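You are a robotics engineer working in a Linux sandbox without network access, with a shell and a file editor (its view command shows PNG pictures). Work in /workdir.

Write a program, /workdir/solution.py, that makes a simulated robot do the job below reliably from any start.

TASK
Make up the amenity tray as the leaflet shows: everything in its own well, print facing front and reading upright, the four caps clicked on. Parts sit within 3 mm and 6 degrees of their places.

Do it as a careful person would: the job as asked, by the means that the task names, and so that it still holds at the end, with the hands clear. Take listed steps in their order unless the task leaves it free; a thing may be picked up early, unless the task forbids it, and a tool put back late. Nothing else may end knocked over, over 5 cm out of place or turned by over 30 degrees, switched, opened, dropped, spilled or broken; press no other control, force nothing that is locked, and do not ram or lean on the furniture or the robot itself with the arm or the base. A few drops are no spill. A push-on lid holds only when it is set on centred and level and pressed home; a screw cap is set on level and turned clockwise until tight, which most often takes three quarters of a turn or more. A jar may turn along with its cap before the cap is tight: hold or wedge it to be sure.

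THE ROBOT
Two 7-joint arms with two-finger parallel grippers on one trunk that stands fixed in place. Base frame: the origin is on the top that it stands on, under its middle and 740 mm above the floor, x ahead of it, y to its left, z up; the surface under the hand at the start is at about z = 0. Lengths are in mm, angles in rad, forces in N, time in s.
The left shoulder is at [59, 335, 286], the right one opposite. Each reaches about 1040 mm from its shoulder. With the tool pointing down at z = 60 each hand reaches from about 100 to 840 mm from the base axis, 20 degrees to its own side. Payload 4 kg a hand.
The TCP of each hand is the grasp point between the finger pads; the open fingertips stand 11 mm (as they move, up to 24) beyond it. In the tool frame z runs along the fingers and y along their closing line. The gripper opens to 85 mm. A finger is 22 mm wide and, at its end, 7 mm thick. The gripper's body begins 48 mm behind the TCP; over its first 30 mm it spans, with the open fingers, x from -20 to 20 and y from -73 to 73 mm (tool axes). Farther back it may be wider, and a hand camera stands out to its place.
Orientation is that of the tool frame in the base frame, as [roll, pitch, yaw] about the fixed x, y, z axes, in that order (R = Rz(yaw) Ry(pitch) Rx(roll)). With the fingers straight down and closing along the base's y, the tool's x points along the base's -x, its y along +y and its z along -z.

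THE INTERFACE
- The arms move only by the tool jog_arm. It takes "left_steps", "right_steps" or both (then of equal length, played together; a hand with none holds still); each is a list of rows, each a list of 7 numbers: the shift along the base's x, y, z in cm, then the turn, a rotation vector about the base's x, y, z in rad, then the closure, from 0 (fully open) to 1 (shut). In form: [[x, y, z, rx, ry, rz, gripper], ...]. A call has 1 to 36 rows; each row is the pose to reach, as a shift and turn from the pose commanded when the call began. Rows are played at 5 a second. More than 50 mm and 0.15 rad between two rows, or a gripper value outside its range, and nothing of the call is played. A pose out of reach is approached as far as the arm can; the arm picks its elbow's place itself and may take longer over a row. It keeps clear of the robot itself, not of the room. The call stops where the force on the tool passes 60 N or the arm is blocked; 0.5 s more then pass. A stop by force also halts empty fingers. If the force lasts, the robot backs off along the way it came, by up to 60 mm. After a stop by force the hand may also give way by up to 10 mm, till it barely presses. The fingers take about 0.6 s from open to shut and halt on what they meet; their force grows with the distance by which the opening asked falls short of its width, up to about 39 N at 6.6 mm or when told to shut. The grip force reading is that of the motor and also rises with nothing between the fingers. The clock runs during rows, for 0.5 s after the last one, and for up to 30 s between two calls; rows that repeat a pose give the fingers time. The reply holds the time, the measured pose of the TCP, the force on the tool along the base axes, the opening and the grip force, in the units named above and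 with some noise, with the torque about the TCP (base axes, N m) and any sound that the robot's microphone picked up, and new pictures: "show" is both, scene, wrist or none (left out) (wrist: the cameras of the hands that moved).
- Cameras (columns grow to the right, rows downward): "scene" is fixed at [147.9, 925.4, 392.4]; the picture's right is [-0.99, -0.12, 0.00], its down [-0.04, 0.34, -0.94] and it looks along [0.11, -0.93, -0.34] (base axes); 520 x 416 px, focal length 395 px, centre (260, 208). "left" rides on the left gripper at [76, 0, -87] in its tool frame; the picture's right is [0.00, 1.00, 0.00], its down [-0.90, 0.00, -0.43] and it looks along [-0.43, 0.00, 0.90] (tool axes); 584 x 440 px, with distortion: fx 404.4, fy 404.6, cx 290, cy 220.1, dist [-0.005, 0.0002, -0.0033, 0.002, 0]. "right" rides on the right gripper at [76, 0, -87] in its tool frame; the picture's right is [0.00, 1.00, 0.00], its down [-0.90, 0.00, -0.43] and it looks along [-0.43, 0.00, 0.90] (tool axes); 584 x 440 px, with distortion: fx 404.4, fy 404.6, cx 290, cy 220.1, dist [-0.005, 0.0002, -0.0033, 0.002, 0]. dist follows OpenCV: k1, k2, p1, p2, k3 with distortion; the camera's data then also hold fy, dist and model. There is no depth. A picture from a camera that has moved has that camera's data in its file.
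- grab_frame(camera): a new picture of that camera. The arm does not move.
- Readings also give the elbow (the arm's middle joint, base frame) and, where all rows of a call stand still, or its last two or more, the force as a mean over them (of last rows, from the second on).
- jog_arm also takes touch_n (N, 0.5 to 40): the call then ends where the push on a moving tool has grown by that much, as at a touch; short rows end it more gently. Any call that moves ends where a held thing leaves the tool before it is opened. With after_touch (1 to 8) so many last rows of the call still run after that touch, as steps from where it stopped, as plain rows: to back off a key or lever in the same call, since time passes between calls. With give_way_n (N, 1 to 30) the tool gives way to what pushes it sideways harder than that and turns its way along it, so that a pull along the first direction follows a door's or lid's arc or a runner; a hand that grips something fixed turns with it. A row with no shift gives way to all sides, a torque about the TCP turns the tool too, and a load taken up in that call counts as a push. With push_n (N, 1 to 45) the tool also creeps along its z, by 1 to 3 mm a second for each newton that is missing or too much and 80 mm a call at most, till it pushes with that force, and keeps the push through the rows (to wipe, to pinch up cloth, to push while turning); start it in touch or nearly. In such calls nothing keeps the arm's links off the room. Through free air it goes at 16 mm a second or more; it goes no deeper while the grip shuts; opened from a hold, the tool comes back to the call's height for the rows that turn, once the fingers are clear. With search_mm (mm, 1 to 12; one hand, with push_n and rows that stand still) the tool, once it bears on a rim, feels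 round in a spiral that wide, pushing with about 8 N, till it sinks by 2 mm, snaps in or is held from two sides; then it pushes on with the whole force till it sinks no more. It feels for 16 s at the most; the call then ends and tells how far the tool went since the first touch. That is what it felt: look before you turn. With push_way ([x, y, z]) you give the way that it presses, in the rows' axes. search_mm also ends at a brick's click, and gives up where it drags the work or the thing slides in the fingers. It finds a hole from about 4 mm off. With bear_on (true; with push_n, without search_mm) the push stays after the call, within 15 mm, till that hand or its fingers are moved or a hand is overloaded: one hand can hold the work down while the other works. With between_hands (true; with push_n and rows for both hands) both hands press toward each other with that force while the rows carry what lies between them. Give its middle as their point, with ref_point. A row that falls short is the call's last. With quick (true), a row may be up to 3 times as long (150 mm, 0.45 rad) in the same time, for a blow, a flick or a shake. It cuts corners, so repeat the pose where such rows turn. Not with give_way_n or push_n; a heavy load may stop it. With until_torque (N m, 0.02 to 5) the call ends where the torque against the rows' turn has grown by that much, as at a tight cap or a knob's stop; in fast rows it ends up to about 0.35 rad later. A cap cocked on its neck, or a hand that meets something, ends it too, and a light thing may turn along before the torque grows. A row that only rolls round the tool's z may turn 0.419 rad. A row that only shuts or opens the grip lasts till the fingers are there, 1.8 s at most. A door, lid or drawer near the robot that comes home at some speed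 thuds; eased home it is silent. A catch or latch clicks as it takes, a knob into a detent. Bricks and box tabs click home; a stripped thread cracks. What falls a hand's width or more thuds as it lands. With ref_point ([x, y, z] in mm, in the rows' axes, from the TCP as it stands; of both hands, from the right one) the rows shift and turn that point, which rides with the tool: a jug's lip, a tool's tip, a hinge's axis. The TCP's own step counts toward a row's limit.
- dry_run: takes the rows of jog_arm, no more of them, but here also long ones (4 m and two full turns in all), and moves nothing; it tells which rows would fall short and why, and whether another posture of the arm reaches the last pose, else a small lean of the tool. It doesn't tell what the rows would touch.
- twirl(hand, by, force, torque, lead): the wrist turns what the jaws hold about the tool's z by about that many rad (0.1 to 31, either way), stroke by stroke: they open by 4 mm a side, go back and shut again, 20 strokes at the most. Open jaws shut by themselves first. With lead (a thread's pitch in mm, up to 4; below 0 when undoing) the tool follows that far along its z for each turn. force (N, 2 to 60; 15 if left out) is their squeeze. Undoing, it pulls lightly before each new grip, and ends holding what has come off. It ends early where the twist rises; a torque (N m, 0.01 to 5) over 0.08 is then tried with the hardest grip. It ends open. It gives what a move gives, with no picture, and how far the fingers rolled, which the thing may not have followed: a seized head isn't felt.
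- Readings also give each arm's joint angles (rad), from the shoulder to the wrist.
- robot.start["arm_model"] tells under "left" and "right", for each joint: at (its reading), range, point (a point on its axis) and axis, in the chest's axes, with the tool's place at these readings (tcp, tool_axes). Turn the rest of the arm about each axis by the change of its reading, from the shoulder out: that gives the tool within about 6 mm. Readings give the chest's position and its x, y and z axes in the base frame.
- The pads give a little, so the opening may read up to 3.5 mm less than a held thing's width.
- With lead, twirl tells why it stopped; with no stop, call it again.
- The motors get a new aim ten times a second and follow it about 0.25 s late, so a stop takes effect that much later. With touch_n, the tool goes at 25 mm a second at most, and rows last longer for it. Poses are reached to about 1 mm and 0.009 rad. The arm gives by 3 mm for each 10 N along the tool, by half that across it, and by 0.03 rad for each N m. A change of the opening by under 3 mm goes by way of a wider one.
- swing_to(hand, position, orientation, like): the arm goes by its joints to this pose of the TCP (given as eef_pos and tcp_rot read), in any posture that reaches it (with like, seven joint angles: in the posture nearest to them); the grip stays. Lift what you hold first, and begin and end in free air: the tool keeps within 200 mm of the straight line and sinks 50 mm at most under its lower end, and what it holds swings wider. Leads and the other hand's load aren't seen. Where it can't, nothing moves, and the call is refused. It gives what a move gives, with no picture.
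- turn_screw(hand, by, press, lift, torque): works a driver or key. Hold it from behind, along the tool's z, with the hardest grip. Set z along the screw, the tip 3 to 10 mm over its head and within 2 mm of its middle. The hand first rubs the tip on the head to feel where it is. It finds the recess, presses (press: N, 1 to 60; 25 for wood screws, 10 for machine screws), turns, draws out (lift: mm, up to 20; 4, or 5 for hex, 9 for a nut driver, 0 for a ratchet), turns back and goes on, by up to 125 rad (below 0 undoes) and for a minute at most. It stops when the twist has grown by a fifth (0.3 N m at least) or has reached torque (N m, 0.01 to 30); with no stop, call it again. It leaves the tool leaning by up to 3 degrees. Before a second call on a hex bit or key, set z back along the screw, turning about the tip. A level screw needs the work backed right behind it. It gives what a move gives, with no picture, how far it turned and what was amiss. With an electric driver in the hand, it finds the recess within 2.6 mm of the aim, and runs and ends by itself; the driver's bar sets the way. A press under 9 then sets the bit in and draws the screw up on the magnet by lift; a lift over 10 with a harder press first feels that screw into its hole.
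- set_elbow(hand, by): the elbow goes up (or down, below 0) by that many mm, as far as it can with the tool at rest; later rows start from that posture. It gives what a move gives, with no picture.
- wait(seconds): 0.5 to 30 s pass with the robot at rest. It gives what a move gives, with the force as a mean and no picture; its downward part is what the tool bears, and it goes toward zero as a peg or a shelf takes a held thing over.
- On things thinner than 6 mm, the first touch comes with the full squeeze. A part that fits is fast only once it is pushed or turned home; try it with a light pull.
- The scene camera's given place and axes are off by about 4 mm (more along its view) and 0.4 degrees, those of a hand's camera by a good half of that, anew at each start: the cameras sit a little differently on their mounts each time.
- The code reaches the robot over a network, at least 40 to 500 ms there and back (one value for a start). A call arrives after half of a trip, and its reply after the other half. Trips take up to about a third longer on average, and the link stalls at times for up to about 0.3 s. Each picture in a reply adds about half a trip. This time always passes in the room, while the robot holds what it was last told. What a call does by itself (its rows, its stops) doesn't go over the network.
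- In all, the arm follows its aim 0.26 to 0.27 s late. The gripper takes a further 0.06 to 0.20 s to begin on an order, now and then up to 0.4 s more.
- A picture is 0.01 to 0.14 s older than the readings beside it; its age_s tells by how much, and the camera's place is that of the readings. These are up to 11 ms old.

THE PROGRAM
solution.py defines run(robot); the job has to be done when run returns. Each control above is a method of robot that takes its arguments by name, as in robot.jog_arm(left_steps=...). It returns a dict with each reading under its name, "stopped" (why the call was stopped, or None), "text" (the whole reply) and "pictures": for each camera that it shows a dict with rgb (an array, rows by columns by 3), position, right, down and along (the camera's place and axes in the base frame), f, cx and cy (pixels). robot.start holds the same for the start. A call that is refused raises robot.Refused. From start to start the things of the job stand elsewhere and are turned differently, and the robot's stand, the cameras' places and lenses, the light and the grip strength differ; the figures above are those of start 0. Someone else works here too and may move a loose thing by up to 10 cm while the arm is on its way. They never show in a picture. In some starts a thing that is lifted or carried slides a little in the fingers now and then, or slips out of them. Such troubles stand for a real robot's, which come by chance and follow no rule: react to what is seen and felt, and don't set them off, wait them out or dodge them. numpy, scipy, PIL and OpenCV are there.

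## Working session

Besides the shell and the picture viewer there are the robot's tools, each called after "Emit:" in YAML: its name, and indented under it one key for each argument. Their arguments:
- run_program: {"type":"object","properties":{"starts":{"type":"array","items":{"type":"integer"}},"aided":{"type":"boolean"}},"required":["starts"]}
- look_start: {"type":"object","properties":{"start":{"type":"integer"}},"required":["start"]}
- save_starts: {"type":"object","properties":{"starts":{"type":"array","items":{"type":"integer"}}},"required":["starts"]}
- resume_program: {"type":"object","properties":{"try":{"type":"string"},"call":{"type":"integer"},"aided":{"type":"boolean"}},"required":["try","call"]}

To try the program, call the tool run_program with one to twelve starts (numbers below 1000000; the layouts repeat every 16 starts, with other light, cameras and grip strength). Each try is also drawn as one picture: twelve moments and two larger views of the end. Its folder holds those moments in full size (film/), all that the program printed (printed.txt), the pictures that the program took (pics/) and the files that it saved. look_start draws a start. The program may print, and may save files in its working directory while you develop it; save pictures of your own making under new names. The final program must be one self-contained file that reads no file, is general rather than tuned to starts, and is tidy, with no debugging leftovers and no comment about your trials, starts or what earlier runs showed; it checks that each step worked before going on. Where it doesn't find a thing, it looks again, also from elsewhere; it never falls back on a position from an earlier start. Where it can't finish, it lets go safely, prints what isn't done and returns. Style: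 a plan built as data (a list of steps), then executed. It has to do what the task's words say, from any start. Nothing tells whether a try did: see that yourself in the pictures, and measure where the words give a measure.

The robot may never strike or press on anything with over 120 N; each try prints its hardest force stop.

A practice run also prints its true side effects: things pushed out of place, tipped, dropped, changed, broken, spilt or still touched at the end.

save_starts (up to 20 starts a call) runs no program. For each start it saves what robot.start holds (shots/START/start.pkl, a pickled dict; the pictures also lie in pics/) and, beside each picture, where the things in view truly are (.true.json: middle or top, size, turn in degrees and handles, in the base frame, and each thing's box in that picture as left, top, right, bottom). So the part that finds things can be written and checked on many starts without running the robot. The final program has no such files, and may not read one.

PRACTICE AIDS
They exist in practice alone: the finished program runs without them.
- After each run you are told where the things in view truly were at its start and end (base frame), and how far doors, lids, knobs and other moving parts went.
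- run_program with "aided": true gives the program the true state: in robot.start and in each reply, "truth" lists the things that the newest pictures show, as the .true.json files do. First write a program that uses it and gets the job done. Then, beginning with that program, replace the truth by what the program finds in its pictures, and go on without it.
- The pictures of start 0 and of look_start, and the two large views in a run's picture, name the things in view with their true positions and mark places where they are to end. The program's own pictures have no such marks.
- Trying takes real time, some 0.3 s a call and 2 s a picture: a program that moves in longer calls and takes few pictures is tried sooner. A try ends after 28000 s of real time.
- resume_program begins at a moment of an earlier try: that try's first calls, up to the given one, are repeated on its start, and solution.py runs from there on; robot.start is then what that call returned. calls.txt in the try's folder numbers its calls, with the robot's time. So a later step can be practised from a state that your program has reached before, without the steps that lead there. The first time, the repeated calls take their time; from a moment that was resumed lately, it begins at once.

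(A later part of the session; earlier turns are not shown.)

```bash
cd /workdir && cat src/e_stray.py src/e_print.py && cat dev_common.py dev_job.py | head -150
```

```text
# ------------------------------------------------------------------ finding what has fallen

class Evidence:
    """What a picture tells of a lost part: 1 where it has the part's colour, -1 where not, 0 where it can't tell."""

    def __init__(self, view, part, room):
        ground = view.on_level(np.dstack(np.meshgrid(*(np.arange(1.5, size, 4) for size in view.size))), 0.0)

        def not_behind(solids):
            free = in_sight(view.eye, ground, [solid.swollen(3) for solid in solids]) & room.on_table(ground, 3)
            return cv2.resize(free.astype(np.float32), tuple(view.size)) * view.open_field

        whitish = part.colour in ("white", "cream")
        unlike = [other for other in room.parts
                  if other.colour != part.colour and not (whitish and (other.kind is BOTTLE or other.colour == "white"))]
        own = view.colour("glass" if part.kind is GLASS else part.colour) * not_behind(room.obstacles(part, *unlike))
        own, telling = cv2.morphologyEx(own, cv2.MORPH_OPEN, np.ones((3, 3))), not_behind(room.obstacles(part))
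        if part.kind.lettering:
            near, pale = cv2.dilate(own, np.ones((int(32 * view.focal[0] / view.eye[2]),) * 2)), view.colour("pale")
            own, telling = np.maximum(own, near * pale * telling), telling * (1 - pale)
        self.view, self.own = view, cv2.morphologyEx(own, cv2.MORPH_CLOSE, np.ones((5, 5)))
        self.votes = self.own - (1 - self.own) * telling

    def spots(self, part):
        """Where patches of the colour lie that are large enough to be the part."""
        _, _, stats, centres = cv2.connectedComponentsWithStats((self.own > 0.5).astype(np.uint8))
        places = self.view.on_level(centres[1:], 18.0)
        areas = stats[1:, cv2.CC_STAT_AREA] * (length(places - self.view.eye) / self.view.focal[0]) ** 2
        return list(places[areas > 0.25 * np.prod(np.sort(part.kind.shape.size)[1:])])


def tumbled_guesses(evidence, part, spot, ground):
    """Poses near a spot, in any attitude, at which the part covers its colour in all the pictures; and how well."""
    shape, chance = part.kind.shape, np.random.default_rng(0)
    points, normals = shape.skin[0] - shape.middle, shape.skin[1]

    def fittest(poses, blur):
        """The best of each row of poses (of the part's middle), and their marks."""
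        placed = carry(poses, points)
        gap = np.min([solid.distance(placed[..., ::2, :]) for solid in ground], (0, -1))
        marks = np.minimum(0.05 * gap, -0.002 * gap)
        for each in evidence:
            facing = np.abs((unit(each.view.eye - poses[..., None, :3, 3]) @ poses[..., :3, :3])[..., 0, :] @ normals.T)
            votes = sample(cv2.GaussianBlur(each.votes, (0, 0), blur), each.view.project(placed))
            marks += np.mean(votes * facing, -1) * 2 / len(evidence)
        return poses[np.arange(len(poses)), marks.argmax(1)], marks.max(1)

    def stirred(poses, count, step, flat):
        """Rows of poses round each one, the first unchanged; flat ones only slide."""
        steps = chance.normal(size=(len(poses), count, 6)) * step * np.linspace(0, 1.5, count)[:, None]
        steps[..., 3:] = steps[..., 3:] / shape.levers @ np.swapaxes(poses[:, :3, :3], 1, 2)
        steps[..., 2:5] *= not flat
        rows = np.repeat(poses[:, None], count, 1)
        rows[..., :3, :3] = Rotation.from_rotvec(steps[..., 3:].reshape(-1, 3)).as_matrix().reshape(-1, count, 3, 3) @ rows[..., :3, :3]
        rows[..., :3, 3] += steps[..., :3]
        return rows

    def refined(poses, flat):
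        poses, marks = fittest(stirred(np.array(poses), 200, np.repeat([10, shape.levers.max()], 3), flat), 4)
        for step in np.geomspace(7, 0.4, 14):
            poses, marks = fittest(stirred(poses, 25 if flat else 60, step, flat), 0.7 + 0.5 * step)
        return list(zip(marks + 0.1 * flat, poses))

    resting = [shift(*spot[:2], level) @ rest @ shift(*shape.middle) for _, rest in part.kind.rests for level in LEVELS]
    found = refined(resting, flat=True) + refined(shift(*spot) @ QUARTER_TURNS, flat=False)
    found += refined(max(found, key=lambda pair: pair[0])[1] @ QUARTER_TURNS, flat=False)
    return [(mark, pose @ shift(*-shape.middle)) for mark, pose in sorted(found, key=lambda pair: -pair[0])]


def find_tumbled(views, part, spot, room):
    """The pose in which a part lies near a spot, or None if the pictures don't show it there."""
    shape, solids = part.kind.shape, room.obstacles(part)

    def fitted(pose, slack):
        spread = slack * np.r_[1, 1, 1, (1, 1, not shape.round) / shape.levers]
        pose, support = fit_part(views, part, pose, pose @ shift(*shape.middle), spread, solids)
        return support + 0.05 * (lean_of(at_rest(part, pose) @ inverse(pose)) > 1e-6), pose

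    def span(pose):
        return carry(pose, shape.vertices) @ np.array(list(itertools.product((-1, 0, 1), repeat=3))).T

    fits, tried = [], []
    guesses = tumbled_guesses([Evidence(view, part, room) for view in views], part, spot, room.ground)
    if part.pose is not None and length(part.middle - spot) < 20:
        guesses.insert(0, (0.4, part.pose))
    for mark, guess in guesses:
        if mark > 0.25 and len(tried) < 8 and all(np.abs(span(guess).max(0) - old).max() > 3 for old in tried):
            tried.append(span(guess).max(0))
            support, pose = fitted(guess, 1.5)
            fits.append((support + 0.4 * mark, mark, pose))
    if not fits:
        return None
    _, mark, pose = max(fits, key=lambda fit: fit[0])
    flips = {tuple(np.abs(flip[:3, :3] @ shape.size).round()): flip for flip in shape.flips if not shape.round}
    support, pose = max((fitted(at_rest(part, pose @ flip), 0.7) for flip in [np.eye(4), *flips.values()]), key=lambda pair: pair[0])
    if part.kind.hollow:
        upended = pose @ shift(*shape.middle) @ turn(X * np.pi) @ shift(*-shape.middle)
        pose = max((pose, upended), key=lambda twin: hollow_mark(views, part, twin, solids) + 0.1 * twin[2, 2])
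    return at_rest(part, pose) if support > max(part.kind.sure[0] - 0.1, 0.72 - 0.3 * mark) else None


def hollow_mark(views, part, pose, solids):
    """Above zero if the pictures show the edge of the part's hollow where this pose has it, below if they don't."""
    *rings, facing, step = part.kind.hollow
    spots, mark = carry(pose, np.array(rings)), 0.0
    for view in views:
        seen = view.sees(spots, solids).all(0)
        if seen.mean() > 0.7 and (not facing or facing * unit(view.eye - spots.mean((0, 1))) @ pose[:3, 2] > 0.15):
            lighter, darker = np.log(sample(view.rgb, view.project(spots[:, seen])) + 10)
            mark += np.mean(np.clip((lighter - darker) / step - 0.3, 0, 1)) - 0.2
    return mark


def at_rest(part, pose):
    """The pose laid flat if it nearly lies flat, and a round part's turned so that its x is level."""
    shape = part.kind.shape
    up = pose[2, :3]
    nearest = np.round(0.51 * up / np.abs(up).max())
    if shape.round and not nearest[2]:
        nearest = unit(up * (1, 1, 0))
    if length(np.cross(nearest, up)) < min(0.078, (5 if shape.foot(pose) < 3 else 1.5) / shape.levers.max()):
        pose = pose @ shift(*shape.middle) @ turn(np.cross(nearest, up)) @ shift(*-shape.middle)
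    level = min(LEVELS, key=lambda level: abs(level - shape.foot(pose)))
    if abs(level - shape.foot(pose)) < 2 or shape.foot(pose) < 0:
        pose = shift(z=level - shape.foot(pose)) @ pose
    return pose @ turn(Z * np.arctan2(-pose[2, 0], pose[2, 1])) if shape.round else pose


# ------------------------------------------------------------------ reading print

LEGIBLE = 0.35  # the least match that counts as print


def print_match(view, part, pose, solids):
    """How well the picture shows the part's print where this pose has it; zero if that place can't be seen."""
    lettering = part.kind.lettering
    spots = carry(pose, lettering.spots)
    seen = np.sum((lettering.normals @ pose[:3, :3].T) * unit(view.eye - spots), -1) > 0.22
    if seen.mean() > 0.55:
        seen &= view.sees(spots, solids)
    if seen.mean() <= 0.55:
        return 0.0
    found = lettering.detail(np.log(sample(view.rgb, view.project(spots)).mean(-1) + 10))[seen]
    ink = lettering.ink[seen] * (-1 if part.kind is BOTTLE or part.colour == "white" else 1)
    return found @ ink / np.sqrt((found @ found + 0.015 ** 2 * len(ink)) * (ink @ ink))


def print_normal(part, pose):
    return (pose @ part.kind.lettering.face)[:3, 2]


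def faces_eye(part, pose, eye):
    """Whether the print would be read well from there: not too flat on, a bottle's from its front."""
    x, _, z = unit(carry(inverse(pose @ part.kind.lettering.face), eye))
    return z > 0.35 and abs(x) < 0.5 * z if part.kind.shape.round else z > 0.48


def lookalikes(part, degrees):
    """The poses that its outline leaves open; a round part's in these turns."""
    shape = part.kind.shape
    if shape.round:
        return [part.pose @ turn(Z * angle) for angle in np.radians(degrees)]
    poses = [part.pose @ flip for flip in shape.flips if part.has_fallen or flip[2, 2] > 0.5]
    poses.sort(key=lambda pose: 3 * lean_of(pose) + angle_between(pose, part.pose))
    return [shift(z=shape.foot(part.pose) - shape.foot(pose)) @ pose for pose in poses]


def read_print(view, part, solids):
    """Of the poses that its outline leaves open, the one that the part's print shows, and how well."""
    def best_of(poses, offsets):
        trials = list(itertools.product(poses, offsets))
        marks = [print_match(view, part, pose @ shift(*offset), solids) for pose, offset in trials]
        return *trials[np.argmax(marks)], max(marks)

    poses = lookalikes(part, range(0, 360, 6))
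    if not part.kind.shape.round:
        return best_of(poses, np.outer(np.linspace(-1.6, 1.6, 5), print_normal(part, np.eye(4))))[::2]
    pose, offset, _ = best_of(poses, np.outer(np.linspace(-2.6, 5.2, 7), Z))
    poses = [pose @ turn(Z * angle) for angle in np.radians(np.arange(-5, 5.1, 0.5))]
    return best_of(poses, offset + np.outer((-0.5, 0, 0.5), Z))[::2]


import pickle, time
np.set_printoptions(suppress=True, precision=2, linewidth=200)
class Spy:
    """dev wrapper: keeps the truth and all pictures"""
    def __init__(s, robot):
        s.robot=robot; s.Refused=robot.Refused; s.start=robot.start; s.n=0; s.log=[]; s.truth={}; s.tag=''; s.note(robot.start)
    def note(s,r):
        if r.get('truth') and r.get('pictures'):
            s.last_truth=r['truth']
            for n in {t['name'] for t in r['truth']}: s.truth[n]=[t for t in r['truth'] if t['name']==n]
        if r.get('pictures'):
            s.log.append(dict(r,call=s.n,tag=s.tag,pictures={k:dict(v,rgb=cv2.imencode('.png',np.asarray(v['rgb']))[1]) for k,v in r['pictures'].items()}))
    def __getattr__(s,k):
        def f(**kw):
            r=getattr(s.robot,k)(**kw); s.n+=1; s.text=r.get('text',''); s.note(r); return r
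        return f
    def save(s): pickle.dump(s.log,open('log.pkl','wb'))
def true_pose(t): return standing(t['centre'][0],t['centre'][1],np.radians(t['yaw']),t['foot_top_z'][0])
def extra(r): return {k:v for k,v in r.items() if not any(w in k for w in('left_','right_','chest','text','truth','pictures','joints allow')) and v is not None}
def six(P): return np.r_[P[:3,3],np.degrees(turn_vector(P))]

# ---- dev tracing
_T={}
def note(*a):
    _T['f'].write('%4d %3d '%(_T['spy'].n,len(_T['spy'].log)-2)+' '.join(('%.2f'%x if isinstance(x,(float,np.floating)) else str(x)) for x in a)+'\n'); _T['f'].flush()
_print=print
def print(*a): note('PRINT',*a)
def truth_of(part,pose):
    tr=[t for t in getattr(_T['spy'],'last_truth',[]) if ('black cap' if part.kind is CAP else 'glass' if part.kind is GLASS else part.name) in t['name']]
    if not tr or pose is None: return ''
    m=carry(pose,part.kind.shape.middle); t=min(tr,key=lambda t:length(np.array(t['centre'])-m))
    return 'TRUE-EST %s yaw %.1f tilt %s'%(np.round(np.array(t['centre'])-m,1),np.degrees(wrap(np.radians(t['yaw'])-yaw_of(pose))),t['tilt'])
def hook(owner,name,post=None,pre=None):
    f=owner[name] if isinstance(owner,dict) else getattr(owner,name)
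    def g(*a,**k):
        s=pre(*a,**k) if pre else None
        r=f(*a,**k)
        if post: post(r,s,*a,**k)
        return r
    if isinstance(owner,dict): owner[name]=g
    else: setattr(owner,name,g)
G=globals()
def _do(j,p,*a): _T['part']=p; _T['spy'].tag=p.name; note('=====',p.name,'t=%s'%j.arm.reply['clock'])
hook(Job,'do',pre=_do)
def _view(r,s,v,arm):
    j=_T.get('job'); _T['spy'].log[-1].update(fix=arm.lens_fix,cast=arm.colour_cast,poses={p.name:p.pose for p in j.plan},placed=[p.name for p in j.plan if p.placed],tray=j.room.tray,held=j.held,in_hand=j.room.in_hand and j.room.in_hand.name,fixtures=[(s.pose,s.half,s.radius) for s in j.room.fixtures+j.room.card_block],table=j.room.table)
hook(View,'__init__',_view)
hook(Job,'__init__',lambda r,s,j,*a:_T.update(job=j))
hook(Job,'survey',lambda r,s,j:note('survey',[six(a.lens_fix) for a in j.arms],six(j.room.tray)[[0,1,5]],'missing',[p.name for p in j.plan if p.pose is None]))
hook(G,'sighting',lambda r,s,v,p,g,*a,**k:p is _T.get('part') and (r[1]>.9 and (p.pose is None or length((r[0]-p.pose)[:3,3])>5) or a[1:]) and note('  sight%s'%(a[1:] or [''])[0],six(r[0]),'moved',six(inverse(g)@r[0])[[0,1,5]],'mark',r[1],'sup',_T['sup'],truth_of(p,r[0])))
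hook(G,'fit_resting',lambda r,s,v,p,g,so,sl:sl==1.5 and note('  sight1.5 moved',six(inverse(g)@r[0])[[0,1,5]],'mark 0.00 sup',r[1],truth_of(p,r[0])))
hook(G,'fit_part',lambda r,s,*a,**k:_T.update(sup=r[1]))
hook(G,'read_print',lambda r,s,v,p,*a:note('  print',six(inverse(p.pose)@r[0])[3:],r[1],truth_of(p,r[0])))
hook(G,'fit_tray',lambda r,s,v,t,*a,**k:note('  tray',six(inverse(t)@r[0])[[0,1,5]],r[1]))
hook(G,'choose_hold',lambda r,s,a,p,*b,**kw:note('  hold',r and (r.arm.side,r.width,six(p.pose@r.first@DOWN).round(),six(r.target@r.last@DOWN).round())))
hook(Job,'measure_load',lambda r,s,j,p:note('  load',six(inverse(s)@j.held),'sup',_T['sup'],'w',j.view.opening,truth_of(p,j.view.tool@j.held)),lambda j,p:j.held)
def _fol(r,s,arm,poses,**o):
    j=_T['job']; p=j.room.in_hand
    if r or 'push_n' in o or arm.reply.get('heard'):
        note('  move',{k:v for k,v in o.items() if k!='push_way'},six(inverse(j.room.goal(p))@arm.pose@j.held) if p else six(arm.pose@DOWN),'w',arm.read('width'),(r or '').split('): ')[-1][:45],arm.reply.get('heard') or '')
hook(Arm,'follow',_fol)
hook(Arm,'unwind',lambda r,s,a:note('  UNWIND',s,a.read('joint angles'),a.reply['stopped']),lambda a:a.read('joint angles'))
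hook(Arm,'could_follow',lambda r,s,a,*b:r or note('  dry no',a.read('joint angles'),_T['spy'].text[-200:].replace('\n',' ')))
hook(G,'find_tumbled',lambda r,s,vs,p,spot,room:note('  tumbled',len(vs),spot.round(),'sup',_T['sup'],r is not None and (six(r).round(),round(p.kind.shape.foot(r),1)),truth_of(p,r if r is not None else shift(*spot))))
hook(Job,'check',pre=lambda j,p:note('  check'))
_run=run
def run(robot):
    robot=Spy(robot); _T.update(spy=robot,f=open('trace.txt','w'))
    try: _run(robot)
    except Exception as e:
        import traceback; note('CRASH',traceback.format_exc()); _print('CRASH',repr(e)[:80])
    finally: robot.save()
```

```bash
cd /workdir && cat src/c_view.py src/e_find.py && cat b_.py off.py
```

```text
# ------------------------------------------------------------------ pictures

# Colours as the logarithms of red and of blue over green, with white at zero.
TINTS = {
    "table": [(-0.125, -0.055), (-0.19, -0.07)], "neutral": [(0, 0.01)], "cream": [(0.025, -0.11)],
    "wood": [(0.12, -0.07), (0.24, -0.16)],
    "orange": [(0.43, -0.62), (0.5, -0.9)], "green": [(-0.3, -0.25), (-0.5, -0.38)], "pink": [(0.3, 0.02)],
    "red": [(0.85, -0.1), (0.7, -0.25)], "blue": [(-0.3, 0.3)], "yellow": [(0.1, -0.52)],
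    "teal": [(-0.52, 0)], "purple": [(0.18, 0.31)],
}
PALE = {"white": (-0.45, "neutral"), "paper": (-0.2, "neutral", "cream"), "table": (-0.75, "table")}  # least brightness


class View:
    """A picture of a hand's camera, with the hand's state when it was taken."""

    def __init__(self, arm):
        picture = arm.reply["pictures"][arm.side]
        self.arm, self.tool, self.opening = arm, arm.pose, arm.read("width")
        self.rgb = np.asarray(picture["rgb"], np.float32)
        axes = Rotation.from_matrix(np.c_[picture["right"], picture["down"], picture["along"]]).as_matrix()
        self.given = make_pose(axes, picture["position"])
        self.focal = np.array([picture["f"], picture.get("fy", picture["f"])])
        self.centre = np.array([picture["cx"], picture["cy"]])
        self.distortion = picture.get("dist", np.zeros(5))
        self.size = np.array(self.rgb.shape[1::-1])
        self.fingers = [solid.moved(self.tool) for solid in finger_solids(self.opening)]

    @property
    def pose(self):
        return self.given @ self.arm.lens_fix

    @property
    def eye(self):
        return self.pose[:3, 3]

    def logs(self):
        """Each pixel's tint as the camera gives it, and the logarithm of its brightness."""
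        logs = np.log(cv2.GaussianBlur(self.rgb, (0, 0), 0.7) + 10)
        return logs[..., ::2] - logs[..., 1:2], logs.mean(2)

    @cached_property
    def shades(self):
        """The number of each pixel's nearest tint, and the logarithm of its brightness over the table's."""
        tint, light = self.logs()
        red, blue = (tint[..., i] - np.float32(self.arm.colour_cast[i]) for i in (0, 1))
        nearest = np.argmin([np.min([(red - r) ** 2 + (blue - b) ** 2 for r, b in tints], 0)
                             for tints in TINTS.values()], 0).astype(np.uint8)
        return nearest, light - (np.median(light[nearest == 0]) if np.mean(nearest == 0) > 0.05 else 5.1)

    def colour(self, name):
        """Where the picture has this colour."""
        nearest, light = self.shades

        def tinted(*names):
            return np.isin(list(TINTS), names)[nearest]

        if name == "black":
            mask = tinted("neutral", "cream", "table") & (light < -0.75) | tinted("neutral") & (light < -0.25)
        elif name == "glass":  # it darkens the table behind it
            plain = tinted("table")
            for _ in range(3):
                shade = light - cv2.blur(light * plain, (151, 151)) / (cv2.blur(np.float32(plain), (151, 151)) + 1e-6)
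                plain = tinted("table") & (shade > -0.04)
            mask = tinted("table") & (shade < -0.11)
        elif name == "pale":  # print, labels, and highlights on glossy faces
            mask = (self.colour("paper") > 0) | (light > 0) & (self.logs()[0][..., 1] > self.arm.colour_cast[1] - 0.015)
        elif name in PALE:
            mask = tinted(*PALE[name][1:]) & (light > PALE[name][0])
        else:
            mask = tinted(name)
        return mask.astype(np.float32)

    @cached_property
    def open_field(self):
        """Where the picture shows neither the fingers nor its own border."""
        mask = np.zeros(self.size[::-1], np.float32)
        mask[2:-2, 2:-2] = 1
        for solid in self.fingers:
            corners = np.array(list(itertools.product((-1, 1), repeat=3))) * solid.half
            fill_hull(mask, self.project(carry(solid.pose, corners)), 0)
        return mask

    def project(self, points):
        local = carry(inverse(self.pose), points)
        depth = np.maximum(local[..., 2], 0.3 * length(local[..., :2]) + 1e-6)
        x, y = local[..., 0] / depth, local[..., 1] / depth
        k1, k2, p1, p2, k3 = self.distortion
        r = x * x + y * y
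        gain = 1 + r * (k1 + r * (k2 + r * k3))
        return np.stack([x * gain + 2 * p1 * x * y + p2 * (r + 2 * x * x),
                         y * gain + 2 * p2 * x * y + p1 * (r + 2 * y * y)], -1) * self.focal + self.centre

    def on_level(self, pixels, height):
        """Where the rays of these pixels meet a level plane (without the slight distortion)."""
        flat = (np.asarray(pixels) - self.centre) / self.focal
        rays = np.concatenate([flat, np.ones_like(flat[..., :1])], -1) @ self.pose[:3, :3].T
        return self.eye + rays * (height - self.eye[2]) / np.minimum(rays[..., 2:], -0.05)

    def sees(self, points, solids=(), border=3):
        pixels = self.project(points)
        inside = np.all((pixels > border) & (pixels < self.size - 1 - border), -1)
        return inside & in_sight(self.eye, points, [*self.fingers, *solids])


def in_sight(eye, points, solids):
    """Which points no solid hides from the eye."""
    free = np.ones(points.shape[:-1], bool)
    middle = points.reshape(-1, 3).mean(0)
    sight, extent = middle - eye, length(points - middle).max()
    for solid in solids:
        offset = solid.pose[:3, 3] - eye
        if length(offset - sight * np.clip(offset @ sight / (sight @ sight), 0, 1)) > extent + np.linalg.norm(solid.half):
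            continue
        start = carry(inverse(solid.pose), eye)
        ray = carry(inverse(solid.pose), points) - start + 1e-9
        ends = (np.multiply.outer((-1, 1), solid.half) - start) / ray[..., None, :]
        enter, leave = ends.min(-2).max(-1), ends.max(-2).min(-1)
        if solid.radius:
            a, b = np.sum(ray[..., :2] ** 2, -1), ray[..., :2] @ start[:2]
            root = np.sqrt(np.maximum(b * b - a * (start[:2] @ start[:2] - solid.radius ** 2), 0))
            enter, leave = np.maximum(enter, (-b - root) / a), np.minimum(leave, (root - b) / a)
        free &= np.maximum(enter, 0) >= np.minimum(leave, 1 - 0.5 / length(ray))
    return free


def fill_hull(mask, pixels, value=1):
    cv2.fillConvexPoly(mask, cv2.convexHull(np.round(pixels * 8).astype(np.int32)), value, shift=3)
    return mask


def colour_cast(views):
    """How far a camera's tints are off, told by the commonest pale green in its pictures: the table's."""
    tints = np.concatenate([tint[light > 4.2][::7] for tint, light in map(View.logs, views)])
    tints = tints[(tints.sum(1) < -0.12) & (tints.sum(1) > -0.3)]
    middle = np.median(tints, 0)
    for _ in range(5):
        middle = np.median(tints[length(tints - middle) < np.percentile(length(tints - middle), 50)], 0)
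    return middle - TINTS["table"][0]


def sample(image, pixels):
    """The image's values at pixels of any shape."""
    flat = pixels.reshape(-1, 2).astype(np.float32)
    padded = np.resize(flat, (len(flat) // 1024 + 1, 1024, 2))
    values = cv2.remap(image, padded, None, cv2.INTER_LINEAR, borderMode=cv2.BORDER_REPLICATE)
    return values.reshape(-1, *image.shape[2:])[:len(flat)].reshape(pixels.shape[:-1] + image.shape[2:])


# ------------------------------------------------------------------ finding things

CELL = 4.0
AROUND = compass(24)[:, :2]
MAP_CELLS = np.stack(np.meshgrid(np.arange(-100, 900, CELL), np.arange(-1000, 1000, CELL), [0.0], indexing="ij"), -1)[:, :, 0]


def colour_maps(views, names, height):
    """For each cell of the map, the share of the views that show each of these colours there."""
    sums, count = np.zeros((len(names), *MAP_CELLS.shape[:2]), np.float32), 1e-3
    for view in views:
        pixels = view.project(MAP_CELLS + Z * height)
        seen = sample(view.open_field, pixels)
        sums += [sample(view.colour(name), pixels) * seen for name in names]
        count = count + seen
    return sums / count


def best_match(evidence, pattern, yaws):
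    """The standing pose at which a pattern (a function of points in its frame) best matches a map."""
    steps = np.arange(-62, 63) * CELL
    patch = np.stack(np.meshgrid(steps, steps, [0.0], indexing="ij"), -1)[:, :, 0]
    matches = []
    for yaw in yaws:
        kernel = pattern(carry(turn(Z * -yaw), patch)).astype(np.float32)
        match = cv2.filter2D(evidence, -1, kernel / np.abs(kernel).sum(), borderType=cv2.BORDER_CONSTANT)
        matches.append((match.max(), *MAP_CELLS.reshape(-1, 3)[match.argmax(), :2], yaw))
    score, *numbers = max(matches)
    return standing(*numbers), score


def find_tray(views):
    def pattern(points):
        return np.where(TRAY.distance(points + Z * 9) < 0, 1, -1) * (SLAB.distance(points) < 16)

    wood, table, cream = colour_maps(views, ("wood", "table", "cream"), TRAY_TOP)
    return best_match(wood - table - cream, pattern, np.radians(np.arange(0, 360, 2.5)))


def find_leaflet(views):
    """The middle of the leaflet's foot: a strip of paper with the table before it and beside it."""
    def pattern(points):
        x, y = np.abs(points[..., 0]), points[..., 1]
        return np.where((x < 210) & (y > 0), 1, -1) * (x < 230) * (y > -16) * (y < np.where(x > 190, 50, 16))

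    paper, table = colour_maps(views, ("paper", "table"), 8.0)
    return best_match(paper - table, pattern, np.radians(np.arange(-130, -49, 2)))


def find_table(views):
    """The corners of the table top, as a contour in x and y."""
    green = ndimage.binary_opening(colour_maps(views, ["table"], 0.0)[0] > 0.5, iterations=3)
    labels, _ = ndimage.label(green)
    return cv2.convexHull(MAP_CELLS[labels == np.argmax(np.bincount(labels[green]))][:, :2].astype(np.float32))


def extents(pixels):
    """How far a set of pixels reaches in each of the directions round it."""
    return np.max(pixels @ AROUND.T, -2)


def patches(view, part):
    """The extents of the patches of a part's colour."""
    own = cv2.morphologyEx(view.colour(part.colour) * view.open_field, cv2.MORPH_OPEN, np.ones((2, 2)))
    scale = view.focal[0] / view.eye[2]
    mask = cv2.morphologyEx(own, cv2.MORPH_CLOSE, np.ones((int(2 * scale) * 2 + 1,) * 2)).astype(np.uint8)
    hulls = map(cv2.convexHull, cv2.findContours(mask, cv2.RETR_EXTERNAL, cv2.CHAIN_APPROX_SIMPLE)[0])
    face = np.prod(np.sort(part.kind.shape.size)[::2]) * scale ** 2
    return [extents(hull[:, 0]) for hull in hulls if max(0.1 * face, 40) < cv2.contourArea(hull) < 40 * face]


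def patch_misfit(drawn, patch):
    """The shift that lays drawn extents best over a patch's, and by how much they then stand out all round."""
    slide = (patch - drawn) @ AROUND * 2 / len(AROUND)
    return slide, drawn + slide @ AROUND.T - patch


def patch_guesses(view, part, rest):
    """Poses at which the part, resting in this way, would cover a patch of its colour."""
    shape = part.kind.shape
    middle = carry(rest, shape.middle)
    yaws = [0] if shape.round and abs(rest[2, 2]) > 0.99 else np.radians(range(-180, 180 if shape.round else 0, 4))
    for patch in patches(view, part):
        centre = patch_misfit(0, patch)[0]
        place = view.on_level(centre, middle[2])
        poses = np.array([standing(*place[:2], yaw) for yaw in yaws]) @ shift(*-middle[:2]) @ rest
        slides, spare = patch_misfit(extents(view.project(carry(poses, shape.vertices))), patch)
        best = np.argmin(np.mean(np.maximum(spare, -3 * spare), 1))
        size = np.mean(patch)
        if -0.3 * size < np.mean(spare[best]) < 1.3 * size:
            loose = AROUND[np.argmax(spare[best])] * spare[best].max()
            for end in (0, 1, -1) if length(loose) > 6 else (0,):
                yield shift(*(view.on_level(centre + slides[best] + end * loose, middle[2]) - place)) @ poses[best]


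def glass_guesses(view, height):
    """Poses at which a standing glass's faint, darker outline shows on the table."""
    radius, tall = GLASS.shape.size[0] / 2, GLASS.shape.size[2]
    light = cv2.GaussianBlur(view.logs()[1], (0, 0), 1.2)
    plain = cv2.erode(view.colour("table") * view.open_field, np.ones((5, 5)))
    slope = np.dstack(np.gradient(light)[::-1])
    slope *= (plain / np.maximum(length(slope), 0.02))[..., None]
    columns, rows = np.meshgrid(np.arange(0, view.size[0], 3), np.arange(0, view.size[1], 3))
    places = view.on_level(np.dstack([columns, rows]), height + tall / 2) - Z * tall / 2
    score = 0
    for out in compass(24):
        rim_is_outline = (places + out * radius - view.eye) @ out > 0
        points = places + out * radius + Z * tall * rim_is_outline[..., None]
        pixels = view.project(points)
        along = unit(view.project(points + np.cross(out, Z)) - pixels)
        score = score + np.sum(sample(slope, pixels) * along[..., ::-1] * (1, -1), -1) / 24
    return [shift(*place) for place in places[(score > 0.35) & (score == ndimage.maximum_filter(score, 9))]]


def colour_share(view, part, pose, solids):
    """The share of the part's colour inside its outline, less the share just outside."""
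    shape = part.kind.shape
    if part.kind is GLASS and shape.foot(pose) > 3:
        return 1.0  # off the table it has no colour to go by
    points, _, is_outline = shape.edges(carry(inverse(pose), view.eye))
    rim, middle = carry(pose, points[is_outline]), carry(pose, shape.middle)
    sight = unit(middle - view.eye)
    outward = unit(rim - middle - np.outer((rim - middle) @ sight, sight))
    colour = view.colour(part.colour)

    def share(spots):
        seen = view.sees(spots, solids)
        return np.sum(sample(colour, view.project(spots)) * seen) / max(seen.sum(), 0.5 * len(spots))

    inside = share(np.vstack([middle + (rim - middle) * t for t in (0.3, 0.55, 0.7, 0.85)]))
    return inside if part.kind is GLASS else inside - share(rim + 7 * outward)


def share_in_view(view, part, pose, solids):
    """How much of the part's outline this view could show."""
    points, _, is_outline = part.kind.shape.edges(carry(inverse(pose), view.eye))
    return view.sees(carry(pose, points[is_outline]), solids).mean()


def distance_between(part, pose, other):
    """How far apart the part's corners are in two poses, at the most."""
    return length(carry(pose - other, part.kind.shape.vertices)).max()


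def turned_like(part, pose, other):
    """Of the poses that give the part the same outline, the one nearest to another."""
    if part.kind.shape.round:
        return pose @ turn(Z * yaw_of(inverse(pose) @ other))
    return min((pose @ flip for flip in part.kind.shape.flips), key=lambda twin: angle_between(twin, other))


def sighting(view, part, guess, solids, slack=4.0, colour_granted=0.0):
    """The part's pose near a guess, and a mark for it that is 1 or more where it is surely there."""
    pose, support = fit_resting(view, part, guess, solids, slack)
    if support > 0.3 and distance_between(part, pose, guess) > 1.5 * slack:
        pose, support = fit_resting(view, part, pose, solids, slack)
    colour = np.clip(colour_share(view, part, pose, solids) / part.kind.sure[1], colour_granted, 1)
    return pose, colour * support / part.kind.sure[0]


from off import *
ims=[]
for d,idx,name in [('runs/021_start70',[76,77,78],'left glass'),('runs/021_start70',[84,85,86],'left glass'),('runs/021_start66',[75,76,77],'left glass')]:
    vs=list(job_views(d,idx).values()); room=vs[-1].room; p=room.named(name)
    c=vs[1].on_level(vs[1].centre,30); t=min([t for t in vs[1].truth if 'glass' in t['name']],key=lambda t:length(c-t['centre'])); c=np.array(t['centre'])
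    P=find_tumbled(vs,p,c,room); up=P @ shift(*GLASS.shape.middle) @ turn(X * np.pi) @ shift(*-GLASS.shape.middle)
    print(six(P).round(),t,[[round(float(hollow_mark([v],p,Q,room.obstacles(p))),2) for v in vs] for Q in (P,up)])
    ims+=[np.clip(crop(v,p,[],R=75,S=3,c=c)*1.3,0,255).astype(np.uint8) for v in vs]
cv2.imwrite('v/a.png',np.vstack([np.hstack(ims[i:i+3]) for i in range(0,len(ims),3)]))
import sys,glob,time
sys.path.insert(0,"/workdir")
from logs import *
from mont import mont
for f in sorted(glob.glob('/workdir/src/*.py'))+['/workdir/dev_common.py']: exec(compile(open(f).read(),f,'exec'))
class R: pass
def views_of(d):
    log=load(d); R.start=log[0]; arms={s:Arm(R,s) for s in SHOULDERS}; vs=[]
    for r in log[1:]:
        a=arms[list(r['pictures'])[0]]; a.reply=r; v=View(a); v.r=r; v.tag=r['tag']; v.truth=r.get('truth'); v.d=d; vs.append(v)
    for a in arms.values():
        a.colour_cast=colour_cast([v for v in vs if v.arm is a][:5])
        for v in vs:
            if v.arm is a and 'fix' in v.r: a.lens_fix=v.r['fix']
        if not any('fix' in v.r for v in vs): fit_tray([v for v in vs if v.arm is a and v.tag in('calib','')],true_pose(log[0]['truth'][0]),[],True)
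    return vs
def draw(im,v,shape,pose,col=(0,0,255),S=1,o=(0,0)):
    for q in v.project(carry(pose,shape.edges(carry(inverse(pose),v.eye))[0])):
        q=(q-o+.5)*S-.5
        if 0<=q[0]<im.shape[1]-1 and 0<=q[1]<im.shape[0]-1: im[int(q[1]+.5),int(q[0]+.5)]=col
def tname(p): return 'black cap' if p.kind is CAP else 'glass' if p.kind is GLASS else p.name
def job_views(d,idx=None):
    log=pickle.load(open(d+'/log.pkl','rb')); R.start=log[0]; vs={}
    for i,r in enumerate(log[1:]):
        if idx is not None and not (idx(r) if callable(idx) else i in idx): continue
        for p in r['pictures'].values(): p['rgb']=cv2.imdecode(p['rgb'],1)
        side=list(r['pictures'])[0]; a=Arm(R,side); a.reply=r
        last=[q for q in log[1:] if side in q['pictures'] and 'fix' in q][-1]; a.lens_fix=last['fix']; a.colour_cast=last['cast']
        v=View(a); v.r=r; v.tag=r['tag']; v.truth=r.get('truth') or []; v.d=d; v.i=i; vs[i]=v
        k=r if r.get('table') is not None else next((q for q in log[i+1:] if q.get('table') is not None),last)
        room=v.room=Room(make_plan()); room.tray=k['tray']; room.table=k['table']; room.fixtures=[Solid(*s) for s in k['fixtures'][:11]]; room.card_block=[Solid(*s) for s in k['fixtures'][11:]]
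        for p in room.parts: p.pose=k['poses'].get(p.name); p.placed=p.name in k['placed']
        room.in_hand=room.named(k['in_hand']); v.held=k['held']
    return vs
def tru(v,p):
    return [true_pose(t) for t in v.truth if tname(p) in t['name']]
def crop(v,p,poses,R=80,S=3,c=None):
    c=v.project(carry(poses[0],p.kind.shape.middle) if c is None else c); o=np.clip(c.astype(int)-R,0,v.size-2*R)
    im=cv2.resize(img(v.r)[o[1]:o[1]+2*R,o[0]:o[0]+2*R],None,fx=S,fy=S,interpolation=cv2.INTER_CUBIC)
    for pose,col in zip(poses,[(255,0,0),(0,255,0),(0,255,255),(255,0,255)]):
        for q in v.project(carry(pose,p.kind.shape.edges(carry(inverse(pose),v.eye))[0])): cv2.circle(im,tuple(np.round((q-o+.5)*S-.5).astype(int)),1,col,-1)
    cv2.putText(im,'%s %d'%(v.d[5:],v.i),(3,14),0,.5,(0,255,255),1)
    return im
```

```bash
cd /workdir && ls drops | head -50; cat /tmp/f.sh; grep -l "tumbled" runs/0{17,18,19,20,21}*/trace.txt | while read f; do awk -v f=$f '/=====/{p=$4" "$5} /tumbled/{ if (p ~ /glass/) print f, $0}' $f; done | cut -c1-220
```

```text
11_bathgel
11_bluedentalkit
11_leftglass
11_soapdish
11_welcomecard
11_whitedentalkit
13_bluedentalkit
13_capofthebathge
13_capofthebodylo
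13_capofthecondit
13_cottonpadsbox
13_leftglass
13_shampoo
13_yellowsoap
14_bathgel
14_bluedentalkit
14_conditioner
14_leftglass
14_shampoo
15_bathgel
15_bluedentalkit
15_capoftheshampo
15_conditioner
15_leftglass
15_welcomecard
3_capofthebathge
3_capofthebodylo
3_capoftheshampo
3_whitedentalkit
5_bathgel
5_bluedentalkit
5_conditioner
5_cottonpadsbox
5_rightglass
5_showercapbox
5_soapdish
5_welcomecard
5_whitedentalkit
9_bluedentalkit
9_capofthebodylo
9_capofthecondit
9_capoftheshampo
9_showercapbox
9_soapdish
9_welcomecard
cd /workdir; export OMP_NUM_THREADS=1 OPENBLAS_NUM_THREADS=1; python3 /tmp/f.py 0 "$@" > /tmp/f0.txt 2>&1 & python3 /tmp/f.py 1 "$@" > /tmp/f1.txt 2>&1; wait; cat /tmp/f0.txt /tmp/f1.txt | grep -v "no truth" | sort -t_ -k2 | sed 's/  */ /g'
runs/017_start36/trace.txt  316  86   tumbled 3 [ 366. -138.   18.] sup 0.23 False TRUE-EST [  4.1 102.6 -11.5] yaw -116.0 tilt 0
runs/017_start36/trace.txt  323  89   tumbled 3 [ 531. -259.   18.] sup 0.94 (array([ 514., -217.,   28.,   89.,   12.,   12.]), np.float64(-0.0)) TRUE-EST [-0.5 -0.7  0. ] yaw 179.4 tilt 90
runs/017_start38/trace.txt  566 153   tumbled 3 [ 211. -598.   42.] sup 1.00 (array([ 210., -597.,    0.,    0.,    0.,   57.]), np.float64(-0.0)) TRUE-EST [0.6 1.3 0.5] yaw -69.3 tilt 0
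runs/017_start39/trace.txt  414 113   tumbled 3 [ 466. -460.   18.] sup 0.94 False TRUE-EST [ -70.3 -141.5  -32.5] yaw -31.0 tilt 90
runs/017_start39/trace.txt  421 116   tumbled 3 [ 399. -605.   18.] sup 0.93 (array([ 419., -565.,   28.,   88.,  -24.,  -24.]), np.float64(-0.0)) TRUE-EST [-0.5 -0.1 -0. ] yaw 0.1 tilt 90
runs/021_start66/trace.txt  290  77   tumbled 3 [ 589. -341.   18.] sup 0.89 (array([ 547., -380.,   28.,   21., -116., -116.]), np.float64(-0.0)) TRUE-EST [ 0.8  0.4 -0. ] yaw 0.2 tilt 90
runs/021_start66/trace.txt  307  82   tumbled 3 [ 584. -352.   18.] sup 0.90 (array([ 535., -394.,   28.,   22., -115., -115.]), np.float64(-0.0)) TRUE-EST [ 0.4  0.3 -1. ] yaw 0.4 tilt 90
runs/021_start66/trace.txt  333  90   tumbled 3 [ 317. -679.   28.] sup 0.94 (array([ 287., -709.,   28.,   42.,  101.,  101.]), np.float64(-0.0)) TRUE-EST [ 0.3  0.4 -1. ] yaw 0.1 tilt 90
runs/021_start70/trace.txt  328  78   tumbled 3 [ 583. -545.   42.] sup 0.94 (array([ 583., -545.,   85.,  115.,  139.,    0.]), np.float64(-0.0)) TRUE-EST [-1.1 -0.6  0.5] yaw -113.0 tilt 0
runs/021_start70/trace.txt  362  86   tumbled 3 [ 253. -742.   28.] sup 0.89 (array([ 297., -743.,   28.,   69.,  -69.,  -69.]), np.float64(-0.0)) TRUE-EST [-1.3 -0.5  0. ] yaw 180.0 tilt 90
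```

```bash
cd /workdir && cat src/f_arm.py src/h_room.py
```

```text
# ------------------------------------------------------------------ the arms

UPPER_ARM, FOREARM, WRIST_TO_TCP = 421.0, 314.0, 309.5
SHOULDERS = {"left": np.array([60.0, 330.0, 286.0]), "right": np.array([60.0, -330.0, 286.0])}
REST_JOINTS = [-0.8, 0.2, 0.0, 1.6, 0.0, 1.3, 2.0]
ROBOT_BODY = [
    *(cylinder(52, 0, 180, x, y) for x, y, _ in SHOULDERS.values()),
    *(cylinder(72, 180, 345, x, y) for x, y, _ in SHOULDERS.values()),
    cylinder(56, 0, 100),
    Solid(shift(-10, 0, 113), (103, 38, 20)),
    cylinder(26, 0, 900).moved(shift(z=110) @ turn(Y * -0.22)),
]


class Arm:
    """One arm: what it can reach, what it reads, and its moves along lists of poses."""

    def __init__(self, robot, side):
        self.robot, self.side = robot, side
        self.shoulder = SHOULDERS[side]
        self.outward = np.sign(self.shoulder[1])
        self.reply = robot.start
        self.aim = self.pose
        self.opening = FULL_OPENING
        self.lens_fix = np.eye(4)
        self.colour_cast = np.zeros(2)
        self.heard = ""
        self.rest = standing(330, self.outward * 600, self.outward * 1.9, 330) @ DOWN

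    def read(self, name):
        return self.reply[f"{self.side}_{name}"]

    @property
    def pose(self):
        return make_pose(Rotation.from_euler("xyz", self.read("tcp_rot")).as_matrix(), self.read("eef_pos"))

    def posture(self, poses):
        """With the elbow up: the wrist's distance from the shoulder, its bend and its roll."""
        along = poses[..., :3, 2]
        span = poses[..., :3, 3] - along * WRIST_TO_TCP - self.shoulder
        reach, way = length(span), unit(span)
        cosine = np.clip((UPPER_ARM ** 2 + reach ** 2 - FOREARM ** 2) / (2 * UPPER_ARM * reach), -1, 1)[..., None]
        elbow = UPPER_ARM * (way * cosine + unit(Z - way * way[..., 2:]) * np.sqrt(1 - cosine ** 2))
        forearm = unit(span - elbow)
        local = np.einsum("...i,...ij->...j", forearm, poses[..., :3, :3])
        roll = self.outward * np.arctan2(-local[..., 1], local[..., 0])
        return reach, np.arccos(np.clip(local[..., 2], -1, 1)), roll

    def reaches(self, poses):
        reach, bend, _ = self.posture(poses)
        return (reach > 252) & (reach < 720) & (bend > 0.25) & (bend < 1.95)

    def rows(self, poses):
        closure = round(1 - self.opening / FULL_OPENING, 3)
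        rows, last = [], np.zeros(3)
        for pose in poses:
            vector = turn_vector(pose @ inverse(self.aim))
            last = min((vector + unit(vector) * 2 * np.pi * k for k in (0, -1, 1)), key=lambda v: length(v - last))
            rows.append([*np.round((pose - self.aim)[:3, 3] / 10, 2).tolist(), *np.round(last, 4).tolist(), closure])
        return rows

    def could_follow(self, poses, onward=()):
        sparse = [*poses[::-max(3, len(poses) // 30 + 1)][::-1], *onward]
        try:
            return "fall short" not in self.robot.dry_run(**{f"{self.side}_steps": self.rows(sparse)})["text"]
        except self.robot.Refused:
            return False

    def follow(self, poses, **options):
        """Play one row for each pose; the options hold for the last call. Gives why it stopped, or None."""
        poses = list(poses)
        while poses:
            rows = self.rows(poses[:36])
            count = next((i for i, row in enumerate(rows) if length(np.array(row[3:6])) > 3.0), len(rows))
            aim, poses = poses[count - 1], poses[count:]
            try:
                self.reply = self.robot.jog_arm(**{f"{self.side}_steps": rows[:count]}, **({} if poses else options))
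            except self.robot.Refused as refusal:
                raise Trouble(str(refusal)) from refusal
            self.heard += str(self.reply.get("heard") or "")
            miss = max(length((self.pose - aim)[:3, 3]), 100 * angle_between(self.pose, aim))
            self.aim = self.pose if miss > 3 or self.reply["stopped"] else aim
            if miss > 8 or self.reply["stopped"]:
                return self.reply["stopped"] or "the arm fell short"
        return None

    def line(self, goal, step=40.0, **options):
        """Move straight to a pose near by."""
        vector, way = turn_vector(goal @ inverse(self.aim)), (goal - self.aim)[:3, 3]
        count = int(max(length(way) / step, length(vector) / 0.13)) + 1
        return self.follow([make_pose((turn(vector * t) @ self.aim)[:3, :3], self.aim[:3, 3] + way * t)
                            for t in np.arange(1, count + 1) / count], **options)

    def settle(self, goal, points, within):
        """Correct the aim till the readings put these points (tool frame) straight over their places at the goal.

        Every move ends a little off its aim, and a tiny one is ignored; so the hand bobs till one ends well.
        """
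        for count in range(16):
            misses = carry(goal, points) - carry(self.pose, points)
            twist = turn_vector(goal @ inverse(self.pose))
            if length(misses.mean(0)) > 9 or length(twist) > 0.09:
                raise Trouble("the hand did not get where it should be")
            if max(*length(misses * (1, 1, 0.2)), 45 * length(twist)) < within + 0.04 * count:
                return
            pivot, gain = carry(self.aim, points.mean(0)), max(0.8 / (count + 1), 0.25)
            aim = shift(*(pivot + gain * misses.mean(0))) @ turn(gain * twist) @ shift(*-pivot) @ self.aim
            self.follow([shift(z=2) @ aim, aim])

    def sink(self, depth, push, **options):
        """Creep down, which keeps the place across, by about so much or till the tool pushes with this force."""
        self.follow([self.aim] * min(int(depth / (0.37 * push)) + 2, 36), push_n=push, push_way=[0, 0, -1], **options)
        self.aim = self.pose

    def grip(self, opening):
        self.opening = float(np.clip(opening, 0.0, FULL_OPENING))
        self.follow([self.aim] * 2)

    @property
    def grips_something(self):
        return self.read("width") > self.opening + 1.2

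    @property
    def twist(self):
        """How far the upper arm has wound up about its own axis."""
        return abs(self.read("joint angles")[2])

    def unwind(self):
        """Swing to the rest pose, in the posture that leaves the joints most room."""
        with suppress(self.robot.Refused):
            self.reply = self.robot.swing_to(
                hand=self.side, position=self.rest[:3, 3].tolist(), like=REST_JOINTS,
                orientation=Rotation.from_matrix(self.rest[:3, :3]).as_euler("xyz").tolist())
            self.aim = self.pose

    def route(self, stops, winding=0, swung=False, step=46):
        """Poses through the stops, straight or swung round the shoulder, with so many extra full turns."""
        def numbers(pose):
            offset, yaw = pose[:3, 3] - self.shoulder, yaw_of(pose @ DOWN)
            bearing = np.arctan2(offset[1], offset[0]) if swung else 0.0
            lean = turn_vector(turn(Z * -bearing) @ pose @ DOWN @ turn(Z * (bearing - yaw)))
            return np.r_[carry(turn(Z * -bearing), offset), lean, bearing, yaw]

        def pose_at(n):
            return shift(*self.shoulder) @ turn(Z * n[6]) @ nudge(n[:6]) @ turn(Z * (n[7] - n[6])) @ DOWN

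        knots, poses = [numbers(stop) for stop in stops], [stops[0]]
        for a, b in zip(knots, knots[1:]):
            d = b - a
            d[7] = wrap(d[7]) + winding * 2 * np.pi
            far = length(d[:3]) + abs(d[6]) * max(a[0], b[0])
            angle = abs(d[7]) + length(d[3:6]) + abs(d[6]) * max(length(a[3:6]), length(b[3:6]))
            count = int(np.ceil(max(far / step, angle / 0.14) - 1e-3))
            poses += [pose_at(a + d * (i + 1) / count) for i in range(count)]
        return np.array(poses)

    def roll_needed(self, poses):
        """The farthest that the last joint would have to go on this route."""
        roll = np.unwrap(self.posture(poses)[2])
        if np.allclose(poses[0], self.aim):
            roll += 2 * np.pi * np.round((self.read("joint angles")[6] - roll[0]) / (2 * np.pi))
        return max(abs(roll[-1]), np.max(np.abs(roll)) - 0.8)


# ------------------------------------------------------------------ what is known of the room

class Room:
    """Where the tray, the parts and the fixtures are, as the pictures last showed them."""

    def __init__(self, parts):
        self.parts = parts
        self.tray = self.table = self.in_hand = None
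        self.fixtures = ROBOT_BODY + [block(600, 2000, 275).moved(shift(x=880))]  # the leaflet is somewhere there
        self.card_block = []
        self.tray_seen_by = {}

    def named(self, name):
        return next((part for part in self.parts if part.name == name), None)

    def goal(self, part):
        """Where the part is to end: in its well, or on the part that takes it."""
        under = self.named(part.rests_on)
        return self.tray @ part.place if under is None else under.pose @ inverse(under.place) @ part.place

    @property
    def ground(self):
        return [TABLE, TRAY.moved(self.tray), *self.card_block]

    def bodies(self, *but):
        return [solid for part in self.parts if part not in but for solid in part.solids]

    def obstacles(self, *but):
        return self.fixtures + self.card_block + self.bodies(*but)

    def solids(self, *but):
        return self.obstacles(*but) + ([] if self.tray is None else [TRAY.moved(self.tray)])

    def mates(self, part):
        """The parts that this one rests on or carries when the tray is made up."""
        return [other for other in self.parts if other.placed and (other.name == part.rests_on or other.rests_on == part.name)]

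    def surroundings(self, part):
        """What a hand has to keep away from as it handles a part, and what its fingertips may come close to."""
        mates = self.mates(part)
        return self.fixtures + self.bodies(part, *mates), self.ground + [s for mate in mates for s in mate.solids]

    def free_spots(self, part):
        """Places on the table with room round them, in easy reach of a hand that also reaches the part's goal."""
        spots = MAP_CELLS[::8, ::8].reshape(-1, 3)
        spots = spots[self.on_table(spots, 100) & (spots[:, 0] > 180)]
        strays = [cylinder(120, 0, 90, *other.last_place[:2]) for other in self.parts
                  if other.pose is None and other.last_place is not None]
        room = np.min([solid.distance(spots + 5 * Z) for solid in self.solids(part) + strays], 0)
        goal = carry(self.tray, part.place[:3, 3])
        strain = np.min([np.abs(length((spots - shoulder)[:, :2]) - 430) + 5 * max(length((goal - shoulder)[:2]) - 620, 0)
                         for shoulder in SHOULDERS.values()], 0)
        cost = strain + 0.4 * length(spots - part.middle) - 3 * np.minimum(room, 150)
        cost[room < part.kind.shape.size.max() / 2 + 30] = np.inf
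        for _ in range(4):
            spot = spots[np.argmin(cost)]
            if cost.min() < np.inf:
                yield spot
            cost[length(spots - spot) < 200] = np.inf

    def stages(self, part):
        """Where the part could be set down for a new hold, as pairs of cost and pose; upright is cheapest."""
        stages = [(14 + 30 * holds + 2 * number, standing(*spot[:2], yaw) @ rest)
                  for number, spot in enumerate(self.free_spots(part))
                  for holds, rest in part.kind.rests for yaw in np.radians(range(0, 360, 45))]
        stages = [(cost + sum(15 * (angle_between(pose, used) < 0.9) + 4 * (length((pose - used)[:3, 3]) < 100)
                              for used in part.stages_used), pose) for cost, pose in stages]
        return sorted(stages, key=lambda stage: stage[0])

    def on_table(self, places, margin):
        corners = self.table[:, 0]
        inward = unit(np.roll(corners, -1, 0) - corners)[:, ::-1] * (-1, 1)
        return np.min(places[..., :2] @ inward.T - np.sum(corners * inward, 1), -1) > margin

    def map_out(self, views):
        """Find the table, the wall behind it, the leaflet and the tray. Tells whether they were all seen."""
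        tray, tray_mark = find_tray(views)
        leaflet, leaflet_mark = find_leaflet(views)
        if tray_mark < 0.45 or leaflet_mark < 0.35:
            return False
        self.tray, self.table = tray, find_table(views)
        wall = block(200, 4000, 2000).moved(shift(x=self.table[..., 0].max() + 100))
        self.fixtures = [*ROBOT_BODY, wall, *(solid.moved(leaflet) for solid in LEAFLET_SOLIDS)]
        return True

    def sight_tray(self, views, guess=None, calibrate=False):
        """Measure the tray again. Gives the share of its edges that were found; an even one if too few are in view."""
        guess = self.tray if guess is None else guess
        if sum(view.sees(carry(guess, TRAY_EDGES[0]), self.obstacles(), 10).sum() for view in views) < 35:
            return 0.5
        tray, share = fit_tray(views, guess, self.obstacles(), calibrate)
        if share > 0.5:
            self.move_tray(tray)
            self.tray_seen_by[views[0].arm] = tray
        return share

    def move_tray(self, tray):
        for part in self.parts:
            if part.placed:
                part.pose = tray @ inverse(self.tray) @ part.pose
        self.tray = tray

    def hand_over(self, arm):
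        """The arms' readings differ a little, so each one works with the tray as it last saw it itself."""
        tray = self.tray_seen_by.get(arm)
        if tray is not None and length((tray - self.tray)[:3, 3]) < 7:
            self.move_tray(tray)

    def sight_parts(self, view):
        """Bring the loose parts up to date with a picture."""
        loose = [part for part in self.parts if not part.placed and part is not self.in_hand]
        for sort in dict.fromkeys((part.kind, part.colour) for part in loose):
            self.sight_twins(view, [part for part in loose if (part.kind, part.colour) == sort])

    def sight_twins(self, view, twins):
        """Look for parts that are alike, both where they were and standing anywhere on the table."""
        like, solids = twins[0], self.solids(*twins)
        found, gone = [], []
        for part in twins:
            part.in_view = False
            share = 0 if part.pose is None else share_in_view(view, part, part.pose, self.obstacles(*twins))
            if share > 0.55:
                pose, mark = sighting(view, part, part.pose, solids, 3.0, 0.5 * part.has_fallen)
                found.append((pose, mark + (0.5 if part.has_fallen else 0.15)))
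                gone += [part] * int(share > 0.9 and mark < 0.4)
        rest = shift(z=CARD_FOOT if like.kind is CARD else 0)
        for guess in glass_guesses(view, 0.0) if like.kind is GLASS else patch_guesses(view, like, rest):
            if (any(twin.pose is None or length(twin.middle - guess[:3, 3]) < 180 for twin in twins)
                    and SLAB.moved(self.tray).distance(guess[:3, 3] + Z) > 0
                    and self.has_room(like, guess, solids, 8) and share_in_view(view, like, guess, solids) > 0.7):
                found.append(sighting(view, like, guess, solids))
        for pose, mark in sorted(found, key=lambda pair: -pair[1]):
            if mark >= 1 and twins and self.has_room(like, pose, self.obstacles(*twins, *self.mates(like)), 4):
                middle = carry(pose, like.kind.shape.middle)
                part = min(twins, key=lambda twin: 30 if twin.pose is None else length(twin.middle - middle))
                twins.remove(part)
                self.note(part, pose)
        for part in set(gone) & set(twins):
            part.pose = None

    def has_room(self, part, pose, solids, overlap):
        """Whether the part could be there: over the table, and not inside something else."""
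        shape = part.kind.shape
        inner = carry(pose, shape.middle + 0.6 * (shape.points[::3] - shape.middle))
        return self.on_table(inner.mean(0), 0) and clearance(inner, 0, solids) > -overlap

    def note(self, part, pose):
        """Keep a part's new pose; if it was moved, its print has to be read again."""
        if part.pose is not None:
            pose = turned_like(part, pose, part.pose)
        if part.pose is None or distance_between(part, pose, part.pose) > 10:
            part.oriented = part.inspected = False
        part.pose, part.in_view = pose, True
        part.last_place = part.middle
        if part.kind is CARD and abs(pose[2, 3] - CARD_FOOT) < 0.1 and not part.has_fallen:
            self.card_block = [CARD_BLOCK.moved(pose @ shift(z=-CARD_FOOT))]
```

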